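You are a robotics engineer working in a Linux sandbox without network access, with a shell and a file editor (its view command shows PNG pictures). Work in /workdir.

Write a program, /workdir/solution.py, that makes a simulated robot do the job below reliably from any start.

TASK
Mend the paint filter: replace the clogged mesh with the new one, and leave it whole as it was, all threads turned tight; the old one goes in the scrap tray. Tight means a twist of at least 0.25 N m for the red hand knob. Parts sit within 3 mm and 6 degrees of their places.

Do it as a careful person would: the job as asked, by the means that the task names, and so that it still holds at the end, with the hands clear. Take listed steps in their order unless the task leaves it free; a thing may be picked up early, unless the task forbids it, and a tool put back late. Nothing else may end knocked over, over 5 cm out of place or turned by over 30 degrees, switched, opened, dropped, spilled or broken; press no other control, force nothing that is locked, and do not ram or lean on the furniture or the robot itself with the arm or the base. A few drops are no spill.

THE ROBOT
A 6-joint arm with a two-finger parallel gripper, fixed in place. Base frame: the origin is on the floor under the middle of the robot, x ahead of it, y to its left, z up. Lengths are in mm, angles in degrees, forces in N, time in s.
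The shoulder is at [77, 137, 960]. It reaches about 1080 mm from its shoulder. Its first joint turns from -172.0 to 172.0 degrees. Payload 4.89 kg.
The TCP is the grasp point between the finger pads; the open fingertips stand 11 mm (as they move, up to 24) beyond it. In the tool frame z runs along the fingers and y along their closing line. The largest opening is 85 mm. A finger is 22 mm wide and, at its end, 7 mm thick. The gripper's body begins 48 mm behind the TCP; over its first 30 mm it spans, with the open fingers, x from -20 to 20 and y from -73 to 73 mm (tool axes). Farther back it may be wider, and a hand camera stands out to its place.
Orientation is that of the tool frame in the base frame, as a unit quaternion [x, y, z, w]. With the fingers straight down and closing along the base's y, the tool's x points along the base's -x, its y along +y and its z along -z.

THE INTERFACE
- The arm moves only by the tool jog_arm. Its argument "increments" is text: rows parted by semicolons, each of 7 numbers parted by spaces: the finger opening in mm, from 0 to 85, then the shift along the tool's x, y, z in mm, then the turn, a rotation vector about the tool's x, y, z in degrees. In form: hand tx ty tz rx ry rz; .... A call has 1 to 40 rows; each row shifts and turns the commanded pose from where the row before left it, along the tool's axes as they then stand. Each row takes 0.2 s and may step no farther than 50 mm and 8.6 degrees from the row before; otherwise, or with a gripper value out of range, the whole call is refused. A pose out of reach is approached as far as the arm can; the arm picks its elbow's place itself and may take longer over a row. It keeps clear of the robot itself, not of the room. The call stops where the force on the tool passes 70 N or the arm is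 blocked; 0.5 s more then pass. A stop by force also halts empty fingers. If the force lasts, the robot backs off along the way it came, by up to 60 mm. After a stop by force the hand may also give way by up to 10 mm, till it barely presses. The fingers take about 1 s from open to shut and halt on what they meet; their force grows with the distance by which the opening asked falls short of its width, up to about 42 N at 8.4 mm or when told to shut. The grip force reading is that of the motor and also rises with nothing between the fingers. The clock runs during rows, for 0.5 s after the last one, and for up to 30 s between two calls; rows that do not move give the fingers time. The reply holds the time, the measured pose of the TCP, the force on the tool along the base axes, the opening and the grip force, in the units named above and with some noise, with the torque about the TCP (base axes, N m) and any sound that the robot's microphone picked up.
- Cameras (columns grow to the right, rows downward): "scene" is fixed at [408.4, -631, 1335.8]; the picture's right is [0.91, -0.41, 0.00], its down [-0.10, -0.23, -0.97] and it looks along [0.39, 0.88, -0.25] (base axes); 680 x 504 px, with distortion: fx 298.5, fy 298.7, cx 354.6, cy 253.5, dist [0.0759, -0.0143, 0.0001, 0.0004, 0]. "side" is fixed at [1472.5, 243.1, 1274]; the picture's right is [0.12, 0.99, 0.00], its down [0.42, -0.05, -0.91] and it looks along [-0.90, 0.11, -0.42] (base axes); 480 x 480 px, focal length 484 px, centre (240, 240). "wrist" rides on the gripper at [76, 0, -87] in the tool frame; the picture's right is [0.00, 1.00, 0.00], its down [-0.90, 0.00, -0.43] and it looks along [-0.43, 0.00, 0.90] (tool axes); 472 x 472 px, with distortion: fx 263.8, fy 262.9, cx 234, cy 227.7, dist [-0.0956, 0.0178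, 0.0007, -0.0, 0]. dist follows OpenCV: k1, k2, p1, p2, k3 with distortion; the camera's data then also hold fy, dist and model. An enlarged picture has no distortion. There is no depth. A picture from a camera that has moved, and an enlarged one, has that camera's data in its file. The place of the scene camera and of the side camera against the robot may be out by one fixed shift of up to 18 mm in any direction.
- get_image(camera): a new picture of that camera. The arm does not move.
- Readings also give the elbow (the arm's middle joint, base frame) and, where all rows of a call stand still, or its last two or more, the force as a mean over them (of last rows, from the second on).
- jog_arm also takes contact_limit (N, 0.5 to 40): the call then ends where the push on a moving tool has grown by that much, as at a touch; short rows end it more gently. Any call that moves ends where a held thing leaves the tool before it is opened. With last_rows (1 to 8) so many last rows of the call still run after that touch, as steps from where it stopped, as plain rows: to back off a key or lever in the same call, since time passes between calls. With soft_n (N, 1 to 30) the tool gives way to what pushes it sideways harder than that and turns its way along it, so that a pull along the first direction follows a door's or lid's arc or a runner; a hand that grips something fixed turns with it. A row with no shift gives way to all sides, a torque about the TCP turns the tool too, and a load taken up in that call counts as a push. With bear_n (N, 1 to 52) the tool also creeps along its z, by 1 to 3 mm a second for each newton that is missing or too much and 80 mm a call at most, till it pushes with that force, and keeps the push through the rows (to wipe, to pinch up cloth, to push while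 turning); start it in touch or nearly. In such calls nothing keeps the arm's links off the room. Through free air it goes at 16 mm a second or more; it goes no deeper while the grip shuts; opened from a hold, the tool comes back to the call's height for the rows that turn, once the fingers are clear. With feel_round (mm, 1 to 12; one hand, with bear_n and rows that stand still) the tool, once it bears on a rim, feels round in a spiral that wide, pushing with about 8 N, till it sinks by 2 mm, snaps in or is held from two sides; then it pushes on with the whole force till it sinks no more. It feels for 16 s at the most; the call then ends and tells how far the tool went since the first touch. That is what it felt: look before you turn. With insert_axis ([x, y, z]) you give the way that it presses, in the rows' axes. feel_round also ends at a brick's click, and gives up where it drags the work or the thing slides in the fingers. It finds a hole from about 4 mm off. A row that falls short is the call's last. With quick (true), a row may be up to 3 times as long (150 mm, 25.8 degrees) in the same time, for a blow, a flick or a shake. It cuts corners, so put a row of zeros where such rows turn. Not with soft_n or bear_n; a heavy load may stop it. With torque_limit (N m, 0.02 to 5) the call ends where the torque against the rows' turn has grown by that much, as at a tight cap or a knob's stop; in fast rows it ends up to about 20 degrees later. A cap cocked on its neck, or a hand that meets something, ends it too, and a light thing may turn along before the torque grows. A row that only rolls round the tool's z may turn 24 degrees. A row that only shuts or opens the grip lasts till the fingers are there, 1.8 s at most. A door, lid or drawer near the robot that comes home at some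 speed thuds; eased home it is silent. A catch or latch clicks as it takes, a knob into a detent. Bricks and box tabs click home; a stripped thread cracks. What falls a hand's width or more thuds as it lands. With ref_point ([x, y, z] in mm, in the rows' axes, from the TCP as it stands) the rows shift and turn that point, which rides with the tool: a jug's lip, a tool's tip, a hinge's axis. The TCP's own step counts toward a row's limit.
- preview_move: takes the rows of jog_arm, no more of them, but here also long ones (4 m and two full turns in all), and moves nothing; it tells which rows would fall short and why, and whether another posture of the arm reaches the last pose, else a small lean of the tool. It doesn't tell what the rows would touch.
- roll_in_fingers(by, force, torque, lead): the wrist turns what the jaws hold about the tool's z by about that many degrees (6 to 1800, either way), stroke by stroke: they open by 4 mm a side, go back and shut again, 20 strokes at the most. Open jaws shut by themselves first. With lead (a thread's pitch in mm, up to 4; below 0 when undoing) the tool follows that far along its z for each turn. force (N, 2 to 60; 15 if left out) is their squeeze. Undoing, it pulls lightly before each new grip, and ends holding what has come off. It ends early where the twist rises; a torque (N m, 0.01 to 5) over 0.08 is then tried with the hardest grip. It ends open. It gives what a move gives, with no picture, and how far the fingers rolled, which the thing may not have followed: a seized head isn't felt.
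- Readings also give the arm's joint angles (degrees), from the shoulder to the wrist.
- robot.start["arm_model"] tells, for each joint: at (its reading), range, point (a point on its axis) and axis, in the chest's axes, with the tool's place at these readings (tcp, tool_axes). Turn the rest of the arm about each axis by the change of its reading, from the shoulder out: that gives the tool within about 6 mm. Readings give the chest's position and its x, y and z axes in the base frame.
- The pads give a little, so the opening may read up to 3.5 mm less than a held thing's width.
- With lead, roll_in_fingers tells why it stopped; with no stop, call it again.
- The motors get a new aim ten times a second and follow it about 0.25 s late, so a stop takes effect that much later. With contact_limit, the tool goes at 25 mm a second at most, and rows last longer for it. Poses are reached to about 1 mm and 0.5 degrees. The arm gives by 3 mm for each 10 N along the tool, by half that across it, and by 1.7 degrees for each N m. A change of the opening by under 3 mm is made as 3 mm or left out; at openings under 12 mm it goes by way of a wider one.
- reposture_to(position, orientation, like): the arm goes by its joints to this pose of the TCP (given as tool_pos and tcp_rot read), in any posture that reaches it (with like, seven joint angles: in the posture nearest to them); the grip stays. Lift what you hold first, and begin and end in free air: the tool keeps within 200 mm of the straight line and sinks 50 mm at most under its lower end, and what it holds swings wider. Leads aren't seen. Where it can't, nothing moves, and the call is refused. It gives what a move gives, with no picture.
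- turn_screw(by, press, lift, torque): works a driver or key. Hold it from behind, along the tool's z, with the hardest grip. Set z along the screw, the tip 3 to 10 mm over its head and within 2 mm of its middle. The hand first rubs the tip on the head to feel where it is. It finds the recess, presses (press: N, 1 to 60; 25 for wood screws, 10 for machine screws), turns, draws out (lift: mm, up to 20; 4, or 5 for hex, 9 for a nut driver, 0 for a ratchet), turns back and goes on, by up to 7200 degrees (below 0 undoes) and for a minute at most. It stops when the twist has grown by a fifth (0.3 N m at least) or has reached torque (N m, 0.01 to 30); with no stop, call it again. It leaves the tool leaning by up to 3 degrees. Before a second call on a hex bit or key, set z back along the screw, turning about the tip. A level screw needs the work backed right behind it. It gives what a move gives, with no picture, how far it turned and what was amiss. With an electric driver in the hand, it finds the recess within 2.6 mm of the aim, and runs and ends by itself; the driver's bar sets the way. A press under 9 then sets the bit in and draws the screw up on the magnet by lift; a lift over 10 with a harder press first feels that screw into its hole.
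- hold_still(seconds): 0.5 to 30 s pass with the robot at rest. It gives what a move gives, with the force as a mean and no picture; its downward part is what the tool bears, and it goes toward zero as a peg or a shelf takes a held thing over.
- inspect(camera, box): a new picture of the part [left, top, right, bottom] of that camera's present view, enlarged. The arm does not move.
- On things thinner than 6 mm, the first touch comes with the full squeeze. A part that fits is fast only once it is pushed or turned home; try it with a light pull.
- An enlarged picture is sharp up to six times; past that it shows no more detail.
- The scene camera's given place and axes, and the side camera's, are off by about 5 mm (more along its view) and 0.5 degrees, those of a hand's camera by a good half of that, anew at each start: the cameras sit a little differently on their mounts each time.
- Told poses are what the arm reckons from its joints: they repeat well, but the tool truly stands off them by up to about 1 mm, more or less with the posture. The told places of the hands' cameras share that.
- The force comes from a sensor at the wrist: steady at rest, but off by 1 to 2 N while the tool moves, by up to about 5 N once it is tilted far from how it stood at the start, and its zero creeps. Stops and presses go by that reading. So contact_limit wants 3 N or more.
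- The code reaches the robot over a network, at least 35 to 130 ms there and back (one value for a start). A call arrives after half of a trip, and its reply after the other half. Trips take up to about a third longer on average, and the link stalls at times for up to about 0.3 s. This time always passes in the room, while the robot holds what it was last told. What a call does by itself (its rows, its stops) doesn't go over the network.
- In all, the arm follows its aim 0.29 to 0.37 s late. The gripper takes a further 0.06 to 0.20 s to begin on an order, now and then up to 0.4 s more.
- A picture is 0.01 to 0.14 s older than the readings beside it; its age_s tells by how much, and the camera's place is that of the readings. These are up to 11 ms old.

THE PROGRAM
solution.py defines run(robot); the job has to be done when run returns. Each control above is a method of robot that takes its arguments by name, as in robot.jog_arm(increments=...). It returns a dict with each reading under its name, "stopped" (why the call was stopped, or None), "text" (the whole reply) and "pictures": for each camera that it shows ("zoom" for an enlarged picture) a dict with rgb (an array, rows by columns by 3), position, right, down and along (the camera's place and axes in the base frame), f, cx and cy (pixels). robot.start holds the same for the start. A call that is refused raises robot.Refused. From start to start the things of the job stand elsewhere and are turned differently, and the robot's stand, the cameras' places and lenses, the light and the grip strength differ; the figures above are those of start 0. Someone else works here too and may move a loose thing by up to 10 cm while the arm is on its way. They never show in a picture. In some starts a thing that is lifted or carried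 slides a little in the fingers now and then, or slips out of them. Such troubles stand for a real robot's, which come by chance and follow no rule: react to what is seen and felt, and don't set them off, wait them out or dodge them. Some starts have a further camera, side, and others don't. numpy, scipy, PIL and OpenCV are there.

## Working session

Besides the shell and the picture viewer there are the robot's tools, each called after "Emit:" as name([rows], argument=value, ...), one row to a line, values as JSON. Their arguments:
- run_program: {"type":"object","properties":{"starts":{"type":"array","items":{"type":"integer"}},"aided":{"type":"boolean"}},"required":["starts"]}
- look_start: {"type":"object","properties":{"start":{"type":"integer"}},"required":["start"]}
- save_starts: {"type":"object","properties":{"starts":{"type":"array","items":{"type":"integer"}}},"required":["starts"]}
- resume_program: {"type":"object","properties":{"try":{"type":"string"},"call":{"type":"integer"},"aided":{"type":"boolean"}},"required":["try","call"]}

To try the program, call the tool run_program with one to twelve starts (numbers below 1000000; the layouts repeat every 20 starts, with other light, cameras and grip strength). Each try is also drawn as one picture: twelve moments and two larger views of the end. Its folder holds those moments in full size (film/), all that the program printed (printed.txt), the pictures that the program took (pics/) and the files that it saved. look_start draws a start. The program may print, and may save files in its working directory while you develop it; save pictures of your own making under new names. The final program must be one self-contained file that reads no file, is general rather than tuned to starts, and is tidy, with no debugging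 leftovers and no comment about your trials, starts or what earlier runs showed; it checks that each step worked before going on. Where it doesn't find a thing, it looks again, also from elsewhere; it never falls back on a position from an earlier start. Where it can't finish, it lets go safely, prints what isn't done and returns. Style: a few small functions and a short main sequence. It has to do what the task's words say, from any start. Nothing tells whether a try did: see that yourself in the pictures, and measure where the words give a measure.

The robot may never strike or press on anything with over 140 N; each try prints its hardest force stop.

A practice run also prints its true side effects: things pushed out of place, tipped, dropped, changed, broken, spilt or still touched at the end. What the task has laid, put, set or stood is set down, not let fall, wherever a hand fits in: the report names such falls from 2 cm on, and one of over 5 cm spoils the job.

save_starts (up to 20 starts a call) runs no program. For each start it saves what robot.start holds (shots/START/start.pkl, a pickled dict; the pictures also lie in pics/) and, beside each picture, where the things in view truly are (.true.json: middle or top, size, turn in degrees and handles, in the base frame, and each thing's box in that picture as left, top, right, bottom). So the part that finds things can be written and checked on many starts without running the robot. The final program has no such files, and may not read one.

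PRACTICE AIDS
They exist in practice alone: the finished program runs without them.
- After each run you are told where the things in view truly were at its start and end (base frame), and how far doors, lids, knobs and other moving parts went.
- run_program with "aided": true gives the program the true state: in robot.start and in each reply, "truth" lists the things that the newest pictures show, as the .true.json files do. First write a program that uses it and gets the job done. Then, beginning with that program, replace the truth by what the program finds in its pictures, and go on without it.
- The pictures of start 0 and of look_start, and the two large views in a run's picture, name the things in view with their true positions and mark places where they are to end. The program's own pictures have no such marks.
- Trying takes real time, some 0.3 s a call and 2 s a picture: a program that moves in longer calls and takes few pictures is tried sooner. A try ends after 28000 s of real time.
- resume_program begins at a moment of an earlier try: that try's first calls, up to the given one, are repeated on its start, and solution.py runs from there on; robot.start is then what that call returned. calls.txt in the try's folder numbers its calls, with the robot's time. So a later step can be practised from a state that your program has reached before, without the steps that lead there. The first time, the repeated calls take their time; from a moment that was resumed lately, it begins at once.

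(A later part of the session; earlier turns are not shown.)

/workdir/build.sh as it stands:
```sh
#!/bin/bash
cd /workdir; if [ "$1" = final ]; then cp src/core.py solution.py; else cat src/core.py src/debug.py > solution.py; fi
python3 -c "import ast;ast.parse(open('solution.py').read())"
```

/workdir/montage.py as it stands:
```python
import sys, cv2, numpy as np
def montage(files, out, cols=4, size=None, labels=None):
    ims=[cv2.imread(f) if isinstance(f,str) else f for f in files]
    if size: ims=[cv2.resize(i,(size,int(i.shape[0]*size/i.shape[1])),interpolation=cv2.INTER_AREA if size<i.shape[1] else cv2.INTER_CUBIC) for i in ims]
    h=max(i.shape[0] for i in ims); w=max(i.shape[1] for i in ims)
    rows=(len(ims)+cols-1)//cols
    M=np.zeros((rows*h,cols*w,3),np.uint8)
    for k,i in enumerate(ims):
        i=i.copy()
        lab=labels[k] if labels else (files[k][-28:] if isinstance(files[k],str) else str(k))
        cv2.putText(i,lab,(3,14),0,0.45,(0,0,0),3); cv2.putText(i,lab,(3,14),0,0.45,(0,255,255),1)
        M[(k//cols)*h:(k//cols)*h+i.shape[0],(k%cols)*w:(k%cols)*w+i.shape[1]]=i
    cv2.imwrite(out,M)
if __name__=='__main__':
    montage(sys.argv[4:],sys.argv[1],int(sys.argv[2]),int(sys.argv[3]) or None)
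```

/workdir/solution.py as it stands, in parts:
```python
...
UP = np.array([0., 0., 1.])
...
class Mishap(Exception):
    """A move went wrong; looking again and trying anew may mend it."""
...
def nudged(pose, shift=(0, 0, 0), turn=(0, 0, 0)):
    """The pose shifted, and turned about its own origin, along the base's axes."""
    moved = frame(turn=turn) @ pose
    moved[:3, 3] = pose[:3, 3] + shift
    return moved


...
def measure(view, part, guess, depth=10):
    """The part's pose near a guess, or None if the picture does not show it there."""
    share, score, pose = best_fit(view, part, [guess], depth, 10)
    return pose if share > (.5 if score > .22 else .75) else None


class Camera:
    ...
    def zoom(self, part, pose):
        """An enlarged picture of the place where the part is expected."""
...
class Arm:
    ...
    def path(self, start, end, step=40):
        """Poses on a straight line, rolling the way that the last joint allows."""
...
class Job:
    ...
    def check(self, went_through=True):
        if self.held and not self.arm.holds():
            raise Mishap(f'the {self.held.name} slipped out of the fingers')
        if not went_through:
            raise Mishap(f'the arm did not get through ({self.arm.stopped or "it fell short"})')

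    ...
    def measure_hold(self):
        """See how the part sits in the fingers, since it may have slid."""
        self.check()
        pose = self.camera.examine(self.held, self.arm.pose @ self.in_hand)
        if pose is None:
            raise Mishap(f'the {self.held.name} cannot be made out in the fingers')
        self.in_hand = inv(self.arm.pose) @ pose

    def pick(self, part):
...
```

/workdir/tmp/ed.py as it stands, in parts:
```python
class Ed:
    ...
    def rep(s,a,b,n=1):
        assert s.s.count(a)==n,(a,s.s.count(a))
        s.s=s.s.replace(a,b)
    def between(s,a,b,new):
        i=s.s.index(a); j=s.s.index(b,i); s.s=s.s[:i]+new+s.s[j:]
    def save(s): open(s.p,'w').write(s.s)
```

```bash
cd /workdir && sed -n 455,562p runs/019_start12/log.txt | cut -c1-230; ls runs/019_start12 runs/019_start12/film
```

```text
448 941s locate/search/survey/fly [ 660.5  294.7 1094.6] tilt 0.1 j6 -79.3 F [0.  0.3 0.5] T -0.01 w 41.6  
450 945s locate/search/survey/fly [ 630.9  421.4 1095.2] tilt 0.5 j6 -23.4 F [ 0.2 -0.7  0.5] T -0.01 w 41.6  
452 949s locate/search/survey/fly [ 500.6  433.  1094.9] tilt 0.3 j6 27.9 F [ 0.1 -0.3  0.2] T -0.01 w 41.6  
454 953s locate/search/survey/fly [ 627.6  463.5 1094.6] tilt 0.1 j6 69.4 F [-0.3  0.1  0. ] T -0.02 w 41.6  
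456 957s locate/search/survey/fly [ 638.8  593.8 1094.8] tilt 3.1 j6 122.2 F [ 0.4 -0.1  0.5] T 0.0 w 41.6  
458 961s locate/search/survey/fly [ 669.6  466.9 1094.5] tilt 0.1 j6 157.9 F [-0.3  0.3  0.8] T -0.01 w 41.6  
   places clogged mesh [(0.52, [638.0, 439.0]), (0.38, [506.0, 315.0]), (0.23, [674.0, 742.0]), (0.15, [645.0, 718.0]), (0.14, [892.0, 437.0]), (0.14, [891.0, 466.0])]
460 967s locate/search/pick_out/look_at/fly [ 637.4  437.9 1094.9] tilt 0.1 j6 157.0 F [0.  0.1 0.6] T 0.0 w 41.6  
461    SEE clogged mesh ok [637.3 439.2 788.3] off [-0.5  0.4  3.4] tilt 1/0 az 44 yaw -0 sc 0.53 q 0.93 err [ 0.9 -1.2 -0.6]
462 970s is_scrapped/locate/look_at/fly [ 610.4  392.3 1094.5] tilt 0.1 j6 154.6 F [ 0.  -0.3  0.1] T 0.0 w 41.6  
463    SEE scrap tray ok [655.2 444.7 757.6] off [-0.1  0.  -7.3] tilt 1/0 az 9 yaw 32 sc 0.60 q 0.88 err [ 1.  -0.3 -7.4]
## Done: scrap the clogged mesh
   PLAN new mesh [506.  315.1 794.3] roll 82 tilt 1 gap 11 inside 0
464 974s fit/pick/reach_for/survey/fly [ 613.8  419.8 1095.1] tilt 0.1 j6 161.6 F [-0.6 -0.6  0.4] T 0.0 w 41.6  
466 978s fit/pick/reach_for/survey/fly [ 506.7  345.  1095. ] tilt 0.3 j6 115.3 F [0.5 0.2 0.2] T 0.0 w 41.6  
468 981s fit/pick/reach_for/survey/fly [ 402.   423.  1095.1] tilt 0.1 j6 83.1 F [-0.4 -0.1  1. ] T -0.01 w 41.6  
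470 986s fit/pick/reach_for/survey/fly [ 475.8  315.5 1094.7] tilt 0.3 j6 23.5 F [-0.2 -0.7  0.3] T 0.0 w 41.6  
472 990s fit/pick/reach_for/survey/fly [ 397.4  211.6 1094.9] tilt 0.1 j6 -30.9 F [-0.4  0.1  0.3] T 0.01 w 41.6  
474 993s fit/pick/reach_for/survey/fly [ 504.9  285.4 1094.6] tilt 0.1 j6 -70.7 F [-0.1 -0.4  0.6] T -0.02 w 41.6  
476 998s fit/pick/reach_for/survey/fly [ 608.4  205.6 1095.2] tilt 0.1 j6 -125.8 F [-0.1  0.   0.5] T 0.01 w 41.6  
478 1001s fit/pick/reach_for/survey/fly [ 535.9  313.7 1095. ] tilt 0.3 j6 -158.3 F [-0.5  0.   0.3] T 0.01 w 41.6  
   PLAN new mesh [506.  315.1 794.3] roll 82 tilt 1 gap 11 inside 0
480 1004s fit/pick/reach_for/set_fingers [ 535.9  313.7 1095. ] tilt 0.3 j6 -158.3 F [-0.4  0.1  0.3] T 0.0 w 41.6  
481 1013s fit/pick/reach_for/travel/approach/fly [ 506.1  314.8 1094.7] tilt 1.1 j6 81.9 F [0.1 0.8 0.1] T -0.02 w 41.6  
482 1017s fit/pick/reach_for/travel/approach [505.9 314.2 827.5] tilt 1.1 j6 81.8 F [0.8 0.5 0.5] T 0.02 w 41.6  
483 1018s fit/pick/reach_for/travel [505.9 314.2 827.6] tilt 1.1 j6 81.8 F [1.1 0.5 0.6] T 0.02 w 41.6  
484    SEE new mesh ok [506.3 314.8 784.8] off [ 0.3 -0.1  0. ] tilt 0/0 az 57 yaw -0 sc 0.57 q 0.90 err [ 1.2 -0.2 -0.2]
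485 1020s fit/pick/reach_for [506.1 314.5 817.5] tilt 0.4 j6 81.5 F [-0.1  0.4  0.3] T 0.0 w 41.6  
486 1022s fit/pick/reach_for [506.3 314.6 795.1] tilt 0.1 j6 81.4 F [-0.1 -0.1  0.6] T 0.03 w 41.6  
487    SEE new mesh ok [506.3 315.1 784.7] off [-0.   0.3 -0.1] tilt 0/0 az 48 yaw -0 sc 0.53 q 0.92 err [ 1.2  0.1 -0.3]
488 1024s fit/pick/close_on/set_fingers [506.3 314.7 795.3] tilt 0.1 j6 81.4 F [ 0.1 -0.1  1.4] T 0.03 w 29.1  
489 1026s fit/pick/rise [505.9 314.5 819.4] tilt 0.1 j6 81.4 F [ 0.4  0.  -0.5] T -0.01 w 29.1  
490    SEE new mesh ok [506.6 315.  809.2] off [0.8 0.1 0.4] tilt 0/0 az 174 yaw -0 sc 0.45 q 0.90 err [ 1.7 -1.   0.2]
   HOLD [ 0.1  0.9 10.2] axis [-0.  -0.1]
   PLAN new mesh [511.9 374.  827.1] roll -3 tilt 0 gap 40 inside 0
491 1032s fit/carry_to/travel/approach/fly [512.3 373.6 955.7] tilt 0.2 j6 -3.2 F [ 0.2  0.  -0.5] T 0.0 w 29.1  
492 1034s fit/carry_to/travel [511.9 373.6 945.7] tilt 0.3 j6 -3.3 F [-0.3  0.   0.8] T 0.03 w 29.1  
493    SEE new mesh ok [512.2 373.1 935.2] off [ 0.8 -1.2 -0.3] tilt 0/0 az 144 yaw 90 sc 0.39 q 0.86 err [1.3 0.  0.2]
   HOLD [ 0.  -0.5 10.5] axis [0.1 0. ]
494 1036s fit [511.3 374.5 934. ] tilt 0.2 j6 -3.4 F [0.  0.3 0.8] T 0.02 w 29.1  
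495 1038s fit [511.2 375.6 933.9] tilt 0.2 j6 -3.3 F [-0.2  0.6  0.6] T 0.02 w 29.1  
496 1046s fit/slide_down/rise [511.  375.3 827.4] tilt 0.2 j6 -3.3 F [-0.6 -0.1  2.1] T -0.01 w 29.1  
497 1048s fit/release/set_fingers [510.9 375.3 826.1] tilt 0.2 j6 -3.3 F [-0.3 -0.3  0.7] T 0.02 w 42.0  
498 1050s let_go [510.8 375.6 871.4] tilt 0.2 j6 -3.3 F [-0.5  0.   0.4] T -0.04 w 42.0  
499 1052s locate/look_at/fly [511.6 374.7 918.2] tilt 0.2 j6 -3.4 F [-0.1 -0.1  0.5] T -0.03 w 42.0  
500    SEE new mesh ok [511.  374.7 816.8] off [-0.2 -0.1 -0.1] tilt 1/0 az 116 yaw 90 sc 0.43 q 0.74 err [ 1.2 -0.6 -0.2]
## Done: fit the new mesh
   PLAN pressure ring [390.6 465.1 761.4] roll -4 tilt 0 gap 38 inside 0
501 1055s fit/pick/reach_for/set_fingers [511.7 374.8 918.3] tilt 0.2 j6 -3.4 F [-0.3  0.4 -0.2] T -0.01 w 39.2  
502 1058s fit/pick/reach_for/travel/approach/fly [390.7 464.9 918.8] tilt 0.1 j6 -4.3 F [0.1 0.  0.3] T -0.01 w 39.2  
503 1060s fit/pick/reach_for/travel/approach [391.1 465.3 794.9] tilt 0.1 j6 -4.3 F [0.7 0.7 0.2] T 0.02 w 39.2  
504 1061s fit/pick/reach_for/travel [391.  465.2 794.1] tilt 0.1 j6 -4.3 F [0.6 0.2 0.2] T 0.02 w 39.2  
505    SEE pressure ring ok [390.7 465.1 751. ] off [ 0.1 -0.   0.1] tilt 0/0 az 149 yaw 0 sc 0.59 q 0.93 err [ 0.8  0.1 -0. ]
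506 1063s fit/pick/reach_for [390.9 465.4 784. ] tilt 0.4 j6 -4.0 F [0.  0.2 1. ] T 0.01 w 39.2  
507 1065s fit/pick/reach_for [391.2 465.3 762.8] tilt 0.4 j6 -4.0 F [0.1 0.5 0.1] T 0.01 w 39.2  
508    SEE pressure ring ok [390.8 465.1 751. ] off [0. 0. 0.] tilt 0/0 az 126 yaw 0 sc 0.60 q 0.91 err [ 0.8  0.1 -0. ]
509 1067s fit/pick/close_on/set_fingers [391.2 465.3 762.9] tilt 0.4 j6 -4.0 F [0.2 0.  0.2] T 0.01 w 26.8  
510 1069s fit/pick/rise [391.2 465.4 787.4] tilt 0.4 j6 -4.0 F [ 0.1  0.6 -0.1] T 0.0 w 26.8  
511    SEE pressure ring ok [391.6 464.3 775.4] off [ 0.8 -1.  -0.1] tilt 0/0 az 143 yaw 0 sc 0.50 q 0.89 err [ 1.6  0.3 -0.6]
   HOLD [ 0.5 -1.  12. ] axis [-0.  -0.2]
   PLAN pressure ring [511.3 375.8 844.9] roll -3 tilt 0 gap 60 inside 0
512 1073s fit/carry_to/travel/approach/fly [511.3 375.6 923.6] tilt 0.5 j6 -2.8 F [-0.3  0.3  0. ] T -0.01 w 26.8  
513 1075s fit/carry_to/travel [511.6 375.8 914.2] tilt 0.5 j6 -2.8 F [0.1 0.6 0.2] T 0.02 w 26.8  
514    SEE pressure ring ok [511.9 374.7 902. ] off [ 0.2  0.1 -0.2] tilt 0/0 az 158 yaw -15 sc 0.55 q 0.94 err [ 0.9 -0.3  0. ]
   HOLD [ 0.4 -1.  12.2] axis [-0.1 -0.2]
515 1077s fit [511.5 375.5 901.7] tilt 0.5 j6 -2.8 F [0.  0.  0.2] T 0.01 w 26.8  
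516 1078s fit [510.7 376.2 901.6] tilt 0.5 j6 -2.8 F [0.2 0.2 0.7] T 0.0 w 26.8  
517 1084s fit/slide_down/rise [511.  376.3 844.8] tilt 0.5 j6 -2.8 F [0.  0.1 0.4] T 0.01 w 26.8 stopped in row 22: the force on the tool changed by as much  
518 1085s fit/release/set_fingers [511.  376.3 844.8] tilt 0.5 j6 -2.8 F [ 0.   0.3 -0.1] T 0.01 w 40.4  
519 1087s let_go [511.2 376.3 889.6] tilt 0.5 j6 -2.8 F [ 0.2  0.1 -0.3] T -0.02 w 40.4  
520 1089s locate/look_at/fly [511.6 374.8 910.9] tilt 0.0 j6 -3.1 F [-0.1  0.5  0.4] T -0.01 w 40.4  
521    SEE pressure ring ok [511.4 375.3 832.8] off [0.2 0.1 0.2] tilt 0/0 az 167 yaw -15 sc 0.50 q 0.78 err [ 1.5 -0.7 -0.2]
## Done: fit the pressure ring
   PLAN housing [586.8 270.7 807.2] roll -0 tilt 0 gap 46 inside 0
522 1091s fit/pick/reach_for/set_fingers [511.6 374.9 910.9] tilt 0.0 j6 -3.1 F [-0.2 -0.3  0.5] T -0.01 w 60.4  
523 1094s fit/pick/reach_for/travel/approach/fly [586.5 270.4 910.6] tilt 0.3 j6 -0.6 F [-0.7  0.7 -0.3] T -0.01 w 60.4  
524 1096s fit/pick/reach_for/travel/approach [587.  270.6 851. ] tilt 0.6 j6 -0.6 F [ 0.2 -0.4  0.4] T 0.01 w 60.4  
525 1097s fit/pick/reach_for/travel [587.1 270.6 851.1] tilt 0.6 j6 -0.6 F [ 0.7 -0.5  0.2] T 0.0 w 60.4  
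526    SEE housing ok [586.7 270.6 808.5] off [-0.1 -0.1 -0.2] tilt 0/0 az 147 yaw -90 sc 0.71 q 0.94 err [ 1.7 -0.5 -0.5]
527 1099s fit/pick/reach_for [587.  270.2 840.8] tilt 0.1 j6 -0.8 F [ 0.5 -0.6  0.3] T 0.0 w 60.4  
528 1102s fit/pick/reach_for [587.3 270.3 806.5] tilt 0.1 j6 -0.8 F [-0.4  0.5  1.1] T 0.01 w 60.4  
529    SEE housing ok [586.8 270.6 808.5] off [0.2 0.1 0. ] tilt 0/0 az 136 yaw -90 sc 0.64 q 0.95 err [ 1.9 -0.4 -0.5]
530 1103s fit/pick/close_on/set_fingers [587.2 270.4 806.7] tilt 0.1 j6 -0.8 F [-0.7  0.6  1.4] T 0.0 w 47.6  
531 1106s fit/pick/rise [587.3 270.4 831.7] tilt 0.1 j6 -0.8 F [-0.1  0.4 -1.3] T 0.01 w 46.8  
532    SEE housing NONE [580.3 269.1 842.2] off [-6.7 -1.5  8.6] tilt 1/0 az 16 yaw -90 sc 0.18 q 0.25 err [-5.5 -1.1 27.2]
## Looking again: the housing cannot be made out in the fingers.
   PLAN housing [511.8 269.7 807.1] roll -29 tilt 0 gap 40 inside 0
533 1110s let_go/park/_clumsy/set_down/carry_to/travel/approach/fly [511.8 269.9 831.5] tilt 0.2 j6 -29.1 F [-0.1 -0.3 -1. ] T 0.0 w 46.8  
534 1111s let_go/park/_clumsy/set_down/carry_to/travel/approach [511.9 269.9 831.5] tilt 0.2 j6 -29.1 F [ 0.1 -0.3 -1. ] T 0.0 w 46.8  
535 1113s let_go/park/_clumsy/set_down/carry_to/travel [511.9 269.9 831.5] tilt 0.2 j6 -29.1 F [ 0.2 -0.2 -1. ] T 0.0 w 46.8  
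536    SEE housing NONE [510.8 272.9 840.1] off [-0.7  3.   6.8] tilt 2/0 az -127 yaw -60 sc 0.22 q 0.29 err [ 1.6  5.9 25.2]
537 1114s let_go/rise [512.  269.8 825.8] tilt 0.2 j6 -29.1 F [0.5 0.1 0.4] T 0.01 w 46.8 stopped in row 4: the force on the tool changed by as much a 
538 1116s let_go/release/set_fingers [512.  269.8 825.8] tilt 0.3 j6 -29.1 F [0.6 0.1 0.2] T 0.01 w 60.4  
539 1118s let_go [511.4 269.5 871. ] tilt 0.3 j6 -29.1 F [-0.4  0.1  0.5] T -0.01 w 60.4  
540 1120s locate/look_at/fly [518.8 276.7 905.6] tilt 0.3 j6 -28.6 F [-0.3 -0.1 -0.3] T 0.0 w 60.4  
541    SEE housing ok [511.3 268.4 808.8] off [ -0.3  -1.5 -18.9] tilt 0/0 az 137 yaw -60 sc 0.59 q 0.90 err [ 1.5 -0.9 -0.2]
   PLAN housing [511.3 268.3 807.3] roll 16 tilt 0 gap 30 inside 0
542 1122s fit/pick/reach_for/set_fingers [518.7 276.7 905.6] tilt 0.3 j6 -28.6 F [-0.4 -0.1  0. ] T 0.0 w 60.4  
543 1125s fit/pick/reach_for/travel/approach/fly [510.9 268.  906.1] tilt 0.4 j6 16.1 F [ 0.4 -0.2 -0.1] T -0.02 w 60.4  
544 1127s fit/pick/reach_for/travel/approach [511.1 268.3 850.9] tilt 0.4 j6 16.1 F [ 0.2 -0.3  0.5] T 0.02 w 60.4  
545 1128s fit/pick/reach_for/travel [511.1 268.3 851. ] tilt 0.4 j6 16.1 F [ 0.4 -0.2  0.4] T 0.02 w 60.4  
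546    SEE housing ok [511.3 268.2 808.4] off [ 0.  -0.1 -0.3] tilt 0/0 az 154 yaw -60 sc 0.73 q 0.92 err [ 1.4 -0.8 -0.6]
547 1130s fit/pick/reach_for [511.3 268.2 841.2] tilt 0.4 j6 16.1 F [ 0.3 -0.1  0.5] T 0.03 w 60.4  
548 1133s fit/pick/reach_for [511.8 267.9 806.8] tilt 0.4 j6 15.9 F [-0.4 -0.2  0.7] T 0.0 w 60.4  
549    SEE housing ok [511.6 268.6 808.5] off [0.2 0.4 0.1] tilt 0/0 az 152 yaw -60 sc 0.64 q 0.93 err [ 1.6 -0.5 -0.5]
550 1135s fit/pick/close_on/set_fingers [511.7 268.  806.9] tilt 0.4 j6 15.9 F [-0.8  0.4  1.2] T -0.01 w 46.8  
551 1137s fit/pick/rise [511.4 267.7 831.8] tilt 0.4 j6 15.9 F [ 0.1  0.6 -2. ] T -0.01 w 46.8  
552    SEE housing ok [510.9 267.6 833.6] off [-0.4 -0.7  0.3] tilt 0/0 az -177 yaw -60 sc 0.59 q 0.95 err [ 2.  -0.4 -0.4]
runs/019_start12:
calls.txt
film
film.png
log.txt
map040.png
map044.png
map143.png
map161.png
map191.png
map209.png
map331.png
map459.png
map479.png
pics
printed.txt
solution.py

runs/019_start12/film:
00_0s.png
01_53s.png
02_98s.png
03_158s.png
04_228s.png
05_326s.png
06_458s.png
07_636s.png
08_825s.png
09_1026s.png
10_1204s.png
11_1402s.png
```

View /workdir/runs/019_start12/film.png

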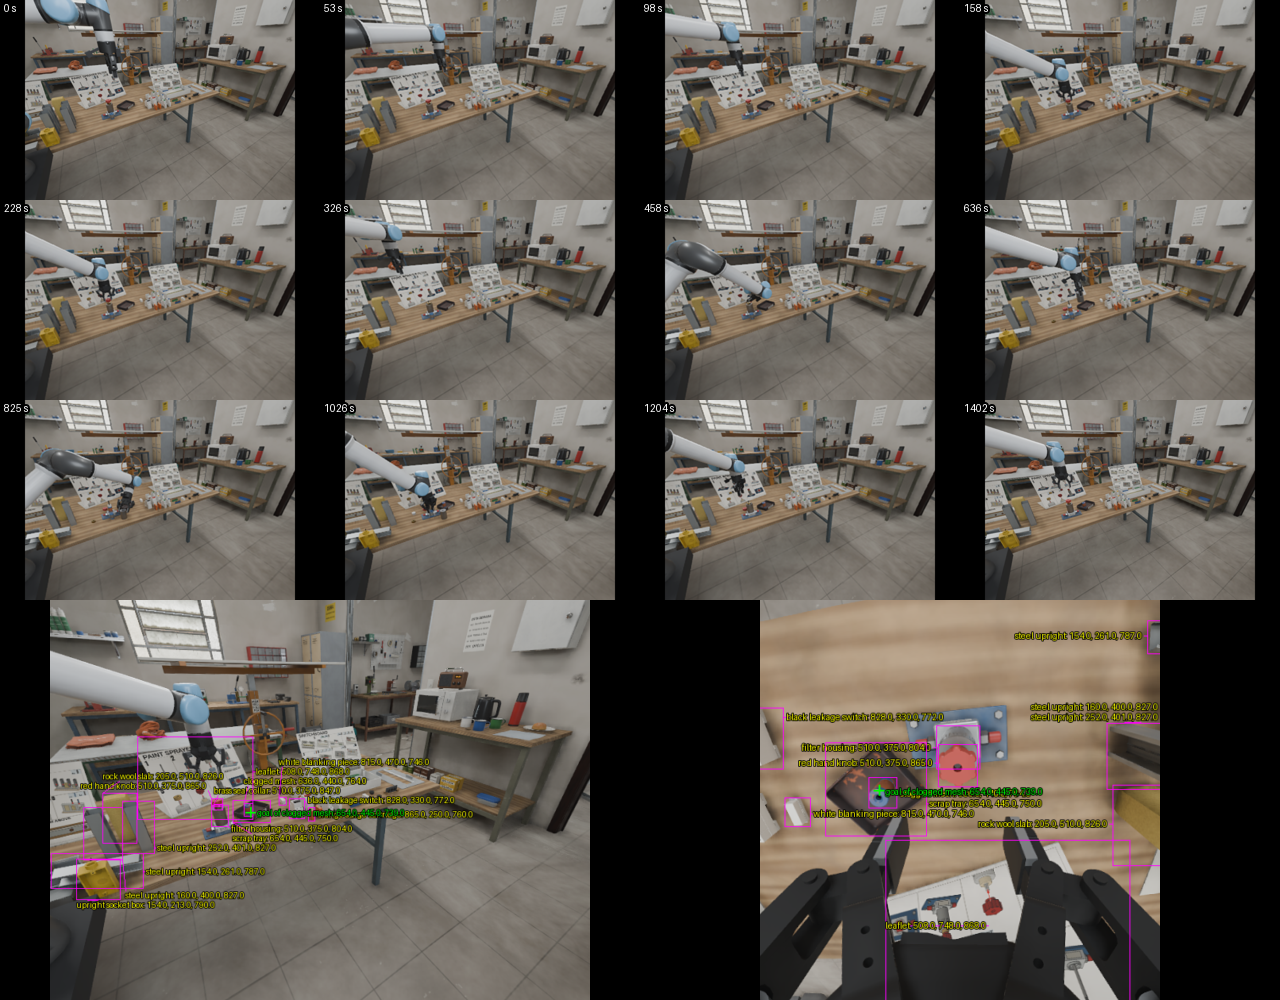

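```bash
cd /workdir && sed -n 108,150p runs/019_start12/log.txt | cut -c1-230; python3 montage.py tmp/m.png 2 680 runs/019_start12/film/04_228s.png runs/019_start12/film/05_326s.png runs/019_start12/film/06_458s.png runs/019_start12/map040.png
```

```text
113 233s take_off/pick/unscrew/rise [511.3 375.1 896.5] tilt 0.4 j6 -170.3 F [-5.8  1.  -3. ] T -0.01 w 36.9  
114 235s take_off/pick/unscrew/rise [510.9 375.3 893.1] tilt 0.3 j6 -170.2 F [-6.2 -0.7  0.7] T -0.01 w 36.9  
115 237s take_off/pick/rise [513.6 374.3 914.6] tilt 0.3 j6 -170.3 F [ 0.7 -0.2 -0.8] T 0.01 w 36.9  
116    SEE red knob ok [514.8 374.  905.8] off [1.1 1.2 0.2] tilt 0/0 az 144 yaw -104 sc 0.49 q 0.86 err [ 1.8 -0.1 -0.2]
   HOLD [1.  0.6 8.8] axis [-0.1 -0.1]
   PLAN red knob [482.4 480.2 767.7] roll -24 tilt 0 gap 36 inside 0
117 245s take_off/park/_clumsy/carry_to/travel/approach/fly [483.4 480.1 924.9] tilt 0.5 j6 -23.9 F [ 0.1 -1.4 -0.4] T -0.01 w 36.9  
118 247s take_off/park/_clumsy/carry_to/travel/approach [484.6 479.3 811.9] tilt 0.5 j6 -24.1 F [ 0.  -1.  -0.7] T 0.02 w 36.9  
119 249s take_off/park/_clumsy/carry_to/travel [484.6 479.3 812. ] tilt 0.5 j6 -24.1 F [-0.1 -1.  -0.7] T 0.01 w 36.9  
120    SEE red knob ok [485.8 479.3 803.4] off [2.2 0.7 0.2] tilt 0/0 az 133 yaw 120 sc 0.50 q 0.90 err [ 0.9  0.3 -0.6]
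   HOLD [-0.6 -0.9  8.6] axis [-0.  0.]
121 253s take_off/park/_clumsy [485.  479.9 831.6] tilt 48.0 j6 -24.8 F [3.3 1.6 1.6] T 0.01 w 36.9  
122 254s take_off/park/_clumsy/release/set_fingers [485.  479.9 831.6] tilt 48.0 j6 -24.8 F [3.4 1.6 1.9] T 0.02 w 53.6  
123 258s take_off/park/_clumsy [485.  479.9 831.6] tilt 48.0 j6 -24.8 F [3.4 1.5 2.3] T 0.03 w 53.6  
## Looking again: TEST DROP red knob.
124 260s let_go [485.  480.1 877.2] tilt 48.0 j6 -24.8 F [3.1 1.3 0.7] T 0.03 w 53.6  
125 266s locate/look_at/stoop/approach/fly [414.2 439.9 920.8] tilt 0.5 j6 9.3 F [ 0.7 -0.7  0. ] T 0.0 w 53.6  
126 267s locate/look_at/stoop/approach [413.  440.1 891.1] tilt 0.2 j6 9.3 F [ 0.7 -1.   0.1] T 0.01 w 53.6  
127    SEE red knob NONE [492.7 478.6 816.3] off [  1.2  -4.3 -10.3] tilt 54/180 az -146 yaw 112 sc 0.17 q 0.13 err [-27.4 -69.   62.2]
128 276s locate/search/survey/fly [ 568.   611.8 1093.9] tilt 0.2 j6 161.1 F [ 0.5 -1.1 -0.3] T 0.01 w 53.6  
130 279s locate/search/survey/fly [ 485.   512.2 1094.4] tilt 0.2 j6 114.4 F [ 0.4 -0.5 -0.5] T 0.01 w 53.6  
132 282s locate/search/survey/fly [ 362.6  560.1 1094.3] tilt 0.3 j6 80.5 F [ 0.2 -0.3  1. ] T 0.01 w 53.6  
134 286s locate/search/survey/fly [ 462.8  475.8 1094.4] tilt 0.2 j6 23.5 F [ 0.3 -0.9 -0.3] T 0.01 w 53.6  
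136 290s locate/search/survey/fly [ 413.8  354.6 1094.6] tilt 0.1 j6 -29.1 F [ 0.6 -0.1 -0.5] T 0.01 w 53.6  
138 294s locate/search/survey/fly [ 498.6  453.7 1094.2] tilt 0.2 j6 -69.6 F [ 0.7 -0.8  0. ] T -0.01 w 53.6  
140 298s locate/search/survey/fly [ 619.5  403.8 1094.8] tilt 0.4 j6 -123.8 F [ 0.2 -0.2  0.3] T 0.01 w 53.6  
142 301s locate/search/survey/fly [ 521.   489.7 1094.9] tilt 0.3 j6 -157.9 F [ 0.8 -1.  -0.3] T 0.01 w 53.6  
   places red knob [(0.25, [530.0, 552.0]), (0.13, [511.0, 375.0]), (0.12, [463.0, 382.0]), (0.1, [558.0, 383.0]), (0.09, [718.0, 439.0]), (0.09, [636.0, 387.0])]
144 307s locate/search/pick_out/look_at/fly [ 523.2  550.  1094.2] tilt 0.2 j6 -153.9 F [ 0.3 -0.8 -0.1] T 0.0 w 53.6  
145    SEE red knob ok [529.7 552.7 750.4] off [ 0.1  1.1 -8.5] tilt 1/180 az -100 yaw 7 sc 0.59 q 0.77 err [ 1.7 -0.2 -8.5]
   PLAN red knob [537.8 542.  760.7] roll 68 tilt 50 gap 10 inside 0
146 311s take_off/pick/reach_for/survey/fly [ 673.7  593.4 1094.7] tilt 9.1 j6 -161.1 F [0.2 0.3 0. ] T -0.02 w 53.6  
148 315s take_off/pick/reach_for/survey/fly [ 556.2  538.1 1095. ] tilt 0.2 j6 -114.6 F [ 0.6 -0.5  0.3] T -0.01 w 53.6  
150 318s take_off/pick/reach_for/survey/fly [ 571.7  408.9 1094.6] tilt 0.1 j6 -79.7 F [-0.4 -0.4  0. ] T 0.02 w 53.6  
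152 322s take_off/pick/reach_for/survey/fly [ 515.1  526.3 1094.6] tilt 0.1 j6 -23.6 F [-0.3 -1.2 -0.3] T -0.02 w 53.6  
154 326s take_off/pick/reach_for/survey/fly [ 386.1  509.4 1094.7] tilt 0.3 j6 27.9 F [ 0.9 -0.8 -0.3] T -0.02 w 53.6  
156 329s take_off/pick/reach_for/survey/fly [ 503.2  566.9 1094.3] tilt 0.3 j6 69.4 F [-0.7 -0.4  0. ] T 0.0 w 53.6  
158 333s take_off/pick/reach_for/survey/fly [ 485.4  696.5 1094.9] tilt 0.3 j6 122.0 F [ 0.3 -0.8 -0.3] T -0.02 w 53.6  
160 337s take_off/pick/reach_for/survey/fly [ 544.   579.3 1095. ] tilt 0.2 j6 157.8 F [ 0.3 -0.9 -0.5] T -0.01 w 53.6  
   PLAN red knob [537.8 542.  760.7] roll 68 tilt 50 gap 10 inside 0
162 340s take_off/pick/reach_for/set_fingers [ 544.1  579.3 1094.9] tilt 0.2 j6 157.8 F [ 0.6 -0.9 -0.5] T -0.01 w 53.6  
163 347s take_off/pick/reach_for/travel/approach/fly [ 538.1  542.6 1094.9] tilt 50.4 j6 67.7 F [1.1 1.6 0. ] T 0.21 w 53.6  
164 351s take_off/pick/reach_for/travel/approach [538.  541.3 794.9] tilt 50.4 j6 67.5 F [1.1 1.6 0.8] T 0.24 w 53.6  
```

View /workdir/tmp/m.png

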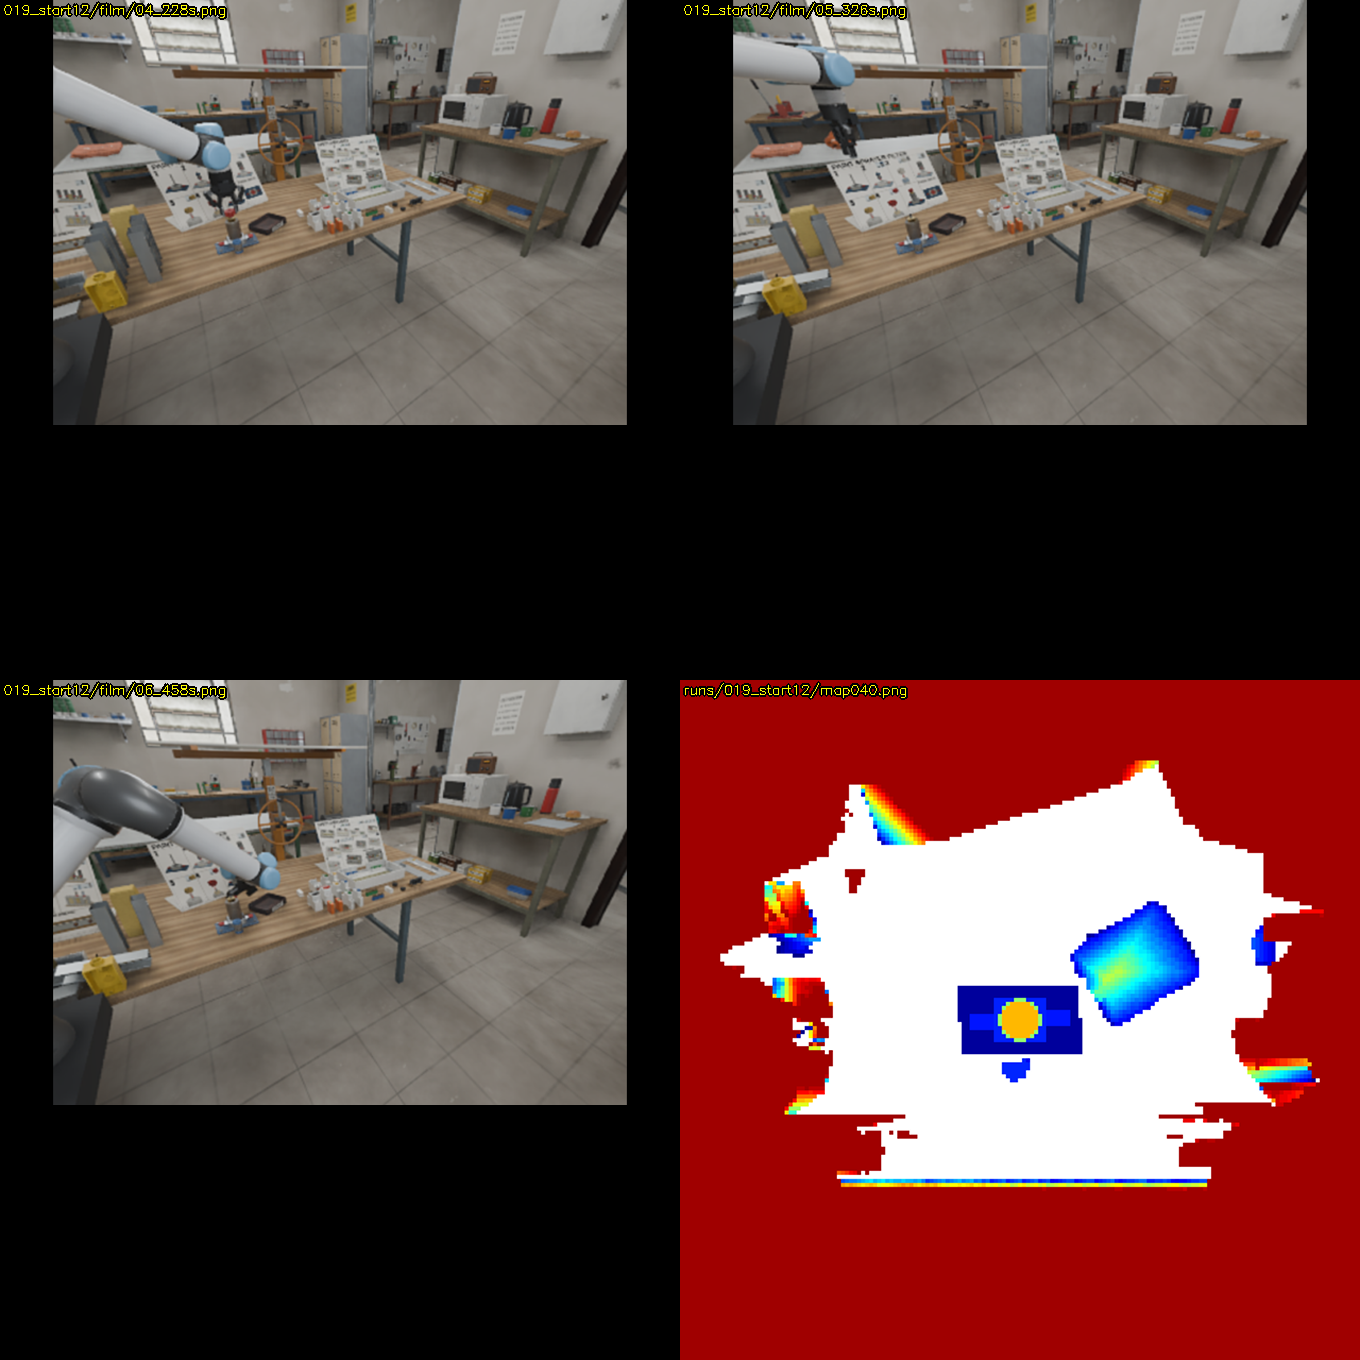

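```bash
cd /workdir && tail -42 runs/019_start31/log.txt | grep -v "survey/fly" | cut -c1-220; ls runs/019_start31/*.png; ls runs/019_start31/pics | tail -8; cat tmp/ed.py
```

```text
113 237s take_off/pick/unscrew/rise [559.4 474.  896.3] tilt 0.4 j6 -170.0 F [-7.5  2.2 -4. ] T -0.01 w 36.4  
114 239s take_off/pick/unscrew/rise [559.2 474.1 893.5] tilt 0.4 j6 -170.0 F [-11.6   1.3   2. ] T 0.01 w 36.4  
115 241s take_off/pick/rise [563.3 472.2 915.7] tilt 0.5 j6 -169.9 F [ 0.1  0.  -1.2] T -0.02 w 36.4  
116    SEE red knob ok [566.1 471.9 907. ] off [1.9 0.5 0.6] tilt 0/0 az -140 yaw -98 sc 0.51 q 0.89 err [ 1.1 -1.1 -0. ]
   HOLD [2.4 1.3 8.8] axis [0.2 0.2]
   PLAN red knob [531.  366.  767.9] roll 85 tilt 0 gap 30 inside 0
117 252s take_off/park/_clumsy/carry_to/travel/approach/fly [533.6 368.  925.3] tilt 0.4 j6 78.0 F [ 0.1  0.4 -0.9] T 0.0 w 36.4  
118 253s take_off/park/_clumsy/carry_to/travel/approach/fly [532.2 365.8 925. ] tilt 0.5 j6 84.6 F [-0.1  0.7 -0.8] T 0.02 w 36.4  
119 255s take_off/park/_clumsy/carry_to/travel/approach [532.6 365.7 811.8] tilt 0.5 j6 84.6 F [ 0.4 -0.4 -1. ] T 0.01 w 36.4  
120 257s take_off/park/_clumsy/carry_to/travel [532.6 365.7 811.9] tilt 0.5 j6 84.6 F [ 0.1 -0.4 -0.8] T 0.02 w 36.4  
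121    SEE red knob ok [532.6 366.4 802.5] off [-0.  -2.1 -0.7] tilt 0/1 az -160 yaw -0 sc 0.54 q 0.90 err [ 0.7 -1.6 -0.5]
   HOLD [0.6 0.3 9.4] axis [0.2 0. ]
122 261s take_off/park/_clumsy [533.4 365.4 831.8] tilt 43.7 j6 80.9 F [-1.9 -0.5 -1.8] T -0.09 w 36.4  
123 262s take_off/park/_clumsy/release/set_fingers [533.4 365.4 831.8] tilt 43.7 j6 80.9 F [-2.  -0.6 -1.4] T -0.11 w 53.2  
124 266s take_off/park/_clumsy [533.4 365.4 831.8] tilt 43.7 j6 80.9 F [-2.  -0.6 -1.5] T -0.1 w 53.2  
## Looking again: TEST DROP red knob.
125 268s let_go [532.9 365.2 876.6] tilt 43.7 j6 80.9 F [-1.4 -0.5 -1.7] T -0.07 w 53.2  
126 276s locate/look_at/stoop/approach/fly [493.7 292.5 989.6] tilt 0.3 j6 -41.7 F [ 0.3 -0.1 -0.3] T 0.0 w 53.2  
127    SEE red knob NONE [532.9 373.  839.5] off [-3.5  1.4 14.2] tilt 34/180 az -132 yaw -29 sc 0.08 q 0.29 err [ 57.4 -20.1  82.5]
   places red knob [(0.28, [482.0, 397.0]), (0.11, [455.0, 470.0]), (0.1, [515.0, 465.0]), (0.1, [563.0, 469.0]), (0.1, [610.0, 476.0]), (0.09, [577.0, 623.0])]
144 316s locate/search/pick_out/look_at/fly [ 477.5  391.8 1094.5] tilt 0.0 j6 161.4 F [ 0.5  0.  -0.7] T -0.01 w 53.2  
145    SEE red knob ok [480.5 397.7 751.5] off [-1.1  0.6 -7.6] tilt 1/180 az -153 yaw 6 sc 0.58 q 0.75 err [ 0.7 -0.2 -7.5]
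   PLAN red knob [493.8 399.1 761.1] roll 11 tilt 49 gap 0 inside 49
   PLAN red knob [493.8 399.1 761.1] roll 11 tilt 49 gap 0 inside 49
## Stopped, as the hand has no room at the red knob. Not done: take off the red knob; take off the brass collar; take off the housing; take off the pressure ring; scrap the clogged mesh; fit the new mesh; fit the pressur
162 349s _run_module_as_main/_run_code/let_go [ 510.1  401.1 1140.1] tilt 0.3 j6 -158.1 F [ 0.5 -0.2 -0.9] T -0.01 w 53.2  
runs/019_start31/film.png
runs/019_start31/map040.png
runs/019_start31/map044.png
runs/019_start31/map143.png
runs/019_start31/map161.png
187_wrist.json
187_wrist.png
189_wrist.json
189_wrist.png
191_wrist.json
191_wrist.png
193_wrist.json
193_wrist.png
class Ed:
    def __init__(s,p='src/core.py'): s.p=p; s.s=open(p).read()
    def rep(s,a,b,n=1):
        assert s.s.count(a)==n,(a,s.s.count(a))
        s.s=s.s.replace(a,b)
    def between(s,a,b,new):
        i=s.s.index(a); j=s.s.index(b,i); s.s=s.s[:i]+new+s.s[j:]
    def save(s): open(s.p,'w').write(s.s)
```

```bash
cd /workdir && for r in runs/01[4-9]_start*; do n=$(grep -v TEST $r/printed.txt | grep -c "Looking again"); [ $n -gt 0 ] && echo "$r: $(grep -v TEST $r/printed.txt | grep -v '^Done' | sed 's/Looking again: //' | cut -c1-70 | tr '\n' '|')"; done
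```

```text
runs/014_start15: the brass collar is not where it was.|
runs/014_start19: the brass collar slipped out of the fingers.|
runs/014_start2: the arm was stopped: None.|Stopped, as the arm was stopped: stopped in row 2: the arm was blocked|
runs/014_start7: the new mesh cannot be made out in the fingers.|
runs/015_start1: the brass collar slipped out of the fingers.|
runs/015_start12: the brass collar slipped out of the fingers.|Stopped, as the hand has no room at the brass collar. Not done: fit th|
runs/015_start14: the new mesh is not where it was.|
runs/015_start18: the red knob slipped out of the fingers.|the brass collar slipped out of the fingers.|the housing slipped out of the fingers.|the new mesh is not where it was.|
runs/015_start5: the red knob is not where it was.|
runs/016_start20: the brass collar is not where it was.|
runs/016_start23: the housing is not where it was.|
runs/016_start24: the red knob slipped out of the fingers.|
runs/016_start25: the red knob slipped out of the fingers.|Stopped, as the red knob is not to be found standing on the table. Not|
runs/016_start26: the new mesh is not where it was.|
runs/016_start28: the new mesh is not where it was.|
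runs/016_start29: the arm did not get through (stopped in row 5: the force on the tool c|
runs/018_start0: the red knob slipped out of the fingers.|the brass collar slipped out of the fingers.|
runs/018_start13: the brass collar slipped out of the fingers.|
runs/018_start5: the housing slipped out of the fingers.|the pressure ring slipped out of the fingers.|Stopped, as the clogged mesh is not to be found on the table. Not done|
runs/018_start6: the housing slipped out of the fingers.|Stopped, as the housing is not to be found on the table. Not done: tak|
runs/018_start9: the arm did not get through (stopped in row 3: the arm was blocked (fo|the arm did not get through (stopped in row 3: the arm was blocked (fo|the arm did not get through (stopped in row 4: the arm was blocked (fo|the arm did not get through (stopped in row 4: the arm was blocked (fo|the arm did not get through (stopped in row 3: the arm was blocked (fo|the arm did not get through (stopped in row 3: the arm was blocked (fo|the arm did not get through (stopped in row 3: the arm was blocked (fo|Stopped, as the red knob does not get to its place. Not done: take off|
runs/019_start1: the housing slipped out of the fingers.|the red knob is not where it was.|the red knob slipped out of the fingers.|
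runs/019_start12: the red knob slipped out of the fingers.|the housing cannot be made out in the fingers.|
runs/019_start2: the new mesh is not where it was.|
runs/019_start7: the brass collar slipped out of the fingers.|the brass collar slipped out of the fingers.|the brass collar slipped out of the fingers.|
runs/019_start8: the housing slipped out of the fingers.|the housing slipped out of the fingers.|the pressure ring slipped out of the fingers.|the new mesh is not where it was.|the housing slipped out of the fingers.|the brass collar slipped out of the fingers.|
```

```bash
cd /workdir && python3 montage.py tmp/m.png 2 500 runs/019_start31/map161.png runs/019_start31/pics/191_wrist.png
```

```text
(no output)
```

View /workdir/tmp/m.png

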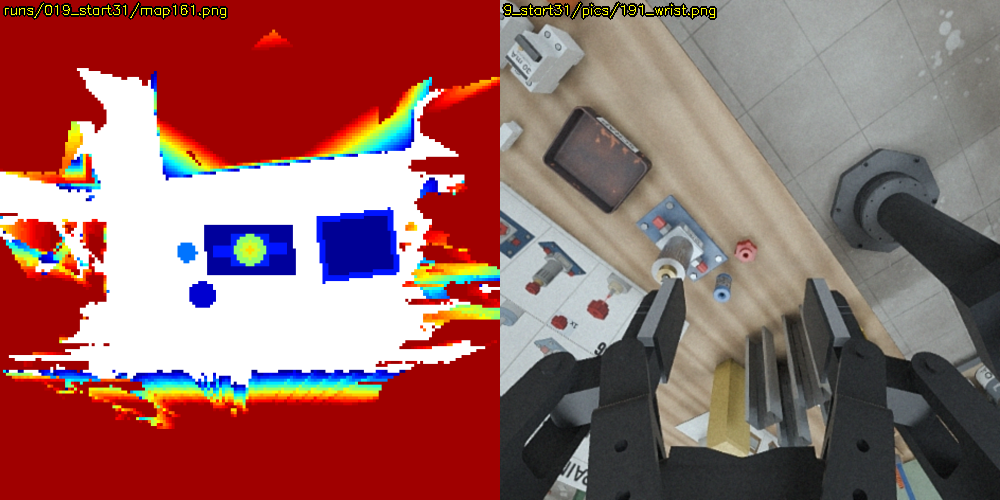

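```bash
cd /workdir && cat > tmp/e20.py <<'EOF'
import sys; sys.path.insert(0,'tmp')
from ed import Ed
e=Ed()
e.between("    def measure_hold(self):","    def pick(self, part):",'''    def measure_hold(self):
        """See how the part sits in the fingers; tells how far it has slid."""
        self.check()
        part, before = self.held, self.arm.pose @ self.in_hand
        view = self.camera.zoom(part, before)
        for sunk in (0, 14):
            pose = measure(view, part, nudged(before, -sunk * UP))
            if pose is not None:
                self.in_hand = inv(self.arm.pose) @ pose
                return before[2, 3] - pose[2, 3]
        raise Mishap(f'the {part.name} cannot be made out in the fingers')

''')
e.rep('''contact_limit=25))
        self.measure_hold()
''','''contact_limit=25))
        if self.measure_hold() > 7:
            raise Mishap(f'the {part.name} has slid down in the fingers')
''')
e.save()
EOF
python3 tmp/e20.py && ./build.sh && grep -n "has slid" solution.py
```

```text
892:        """See how the part sits in the fingers; tells how far it has slid."""
914:            raise Mishap(f'the {part.name} has slid down in the fingers')
```

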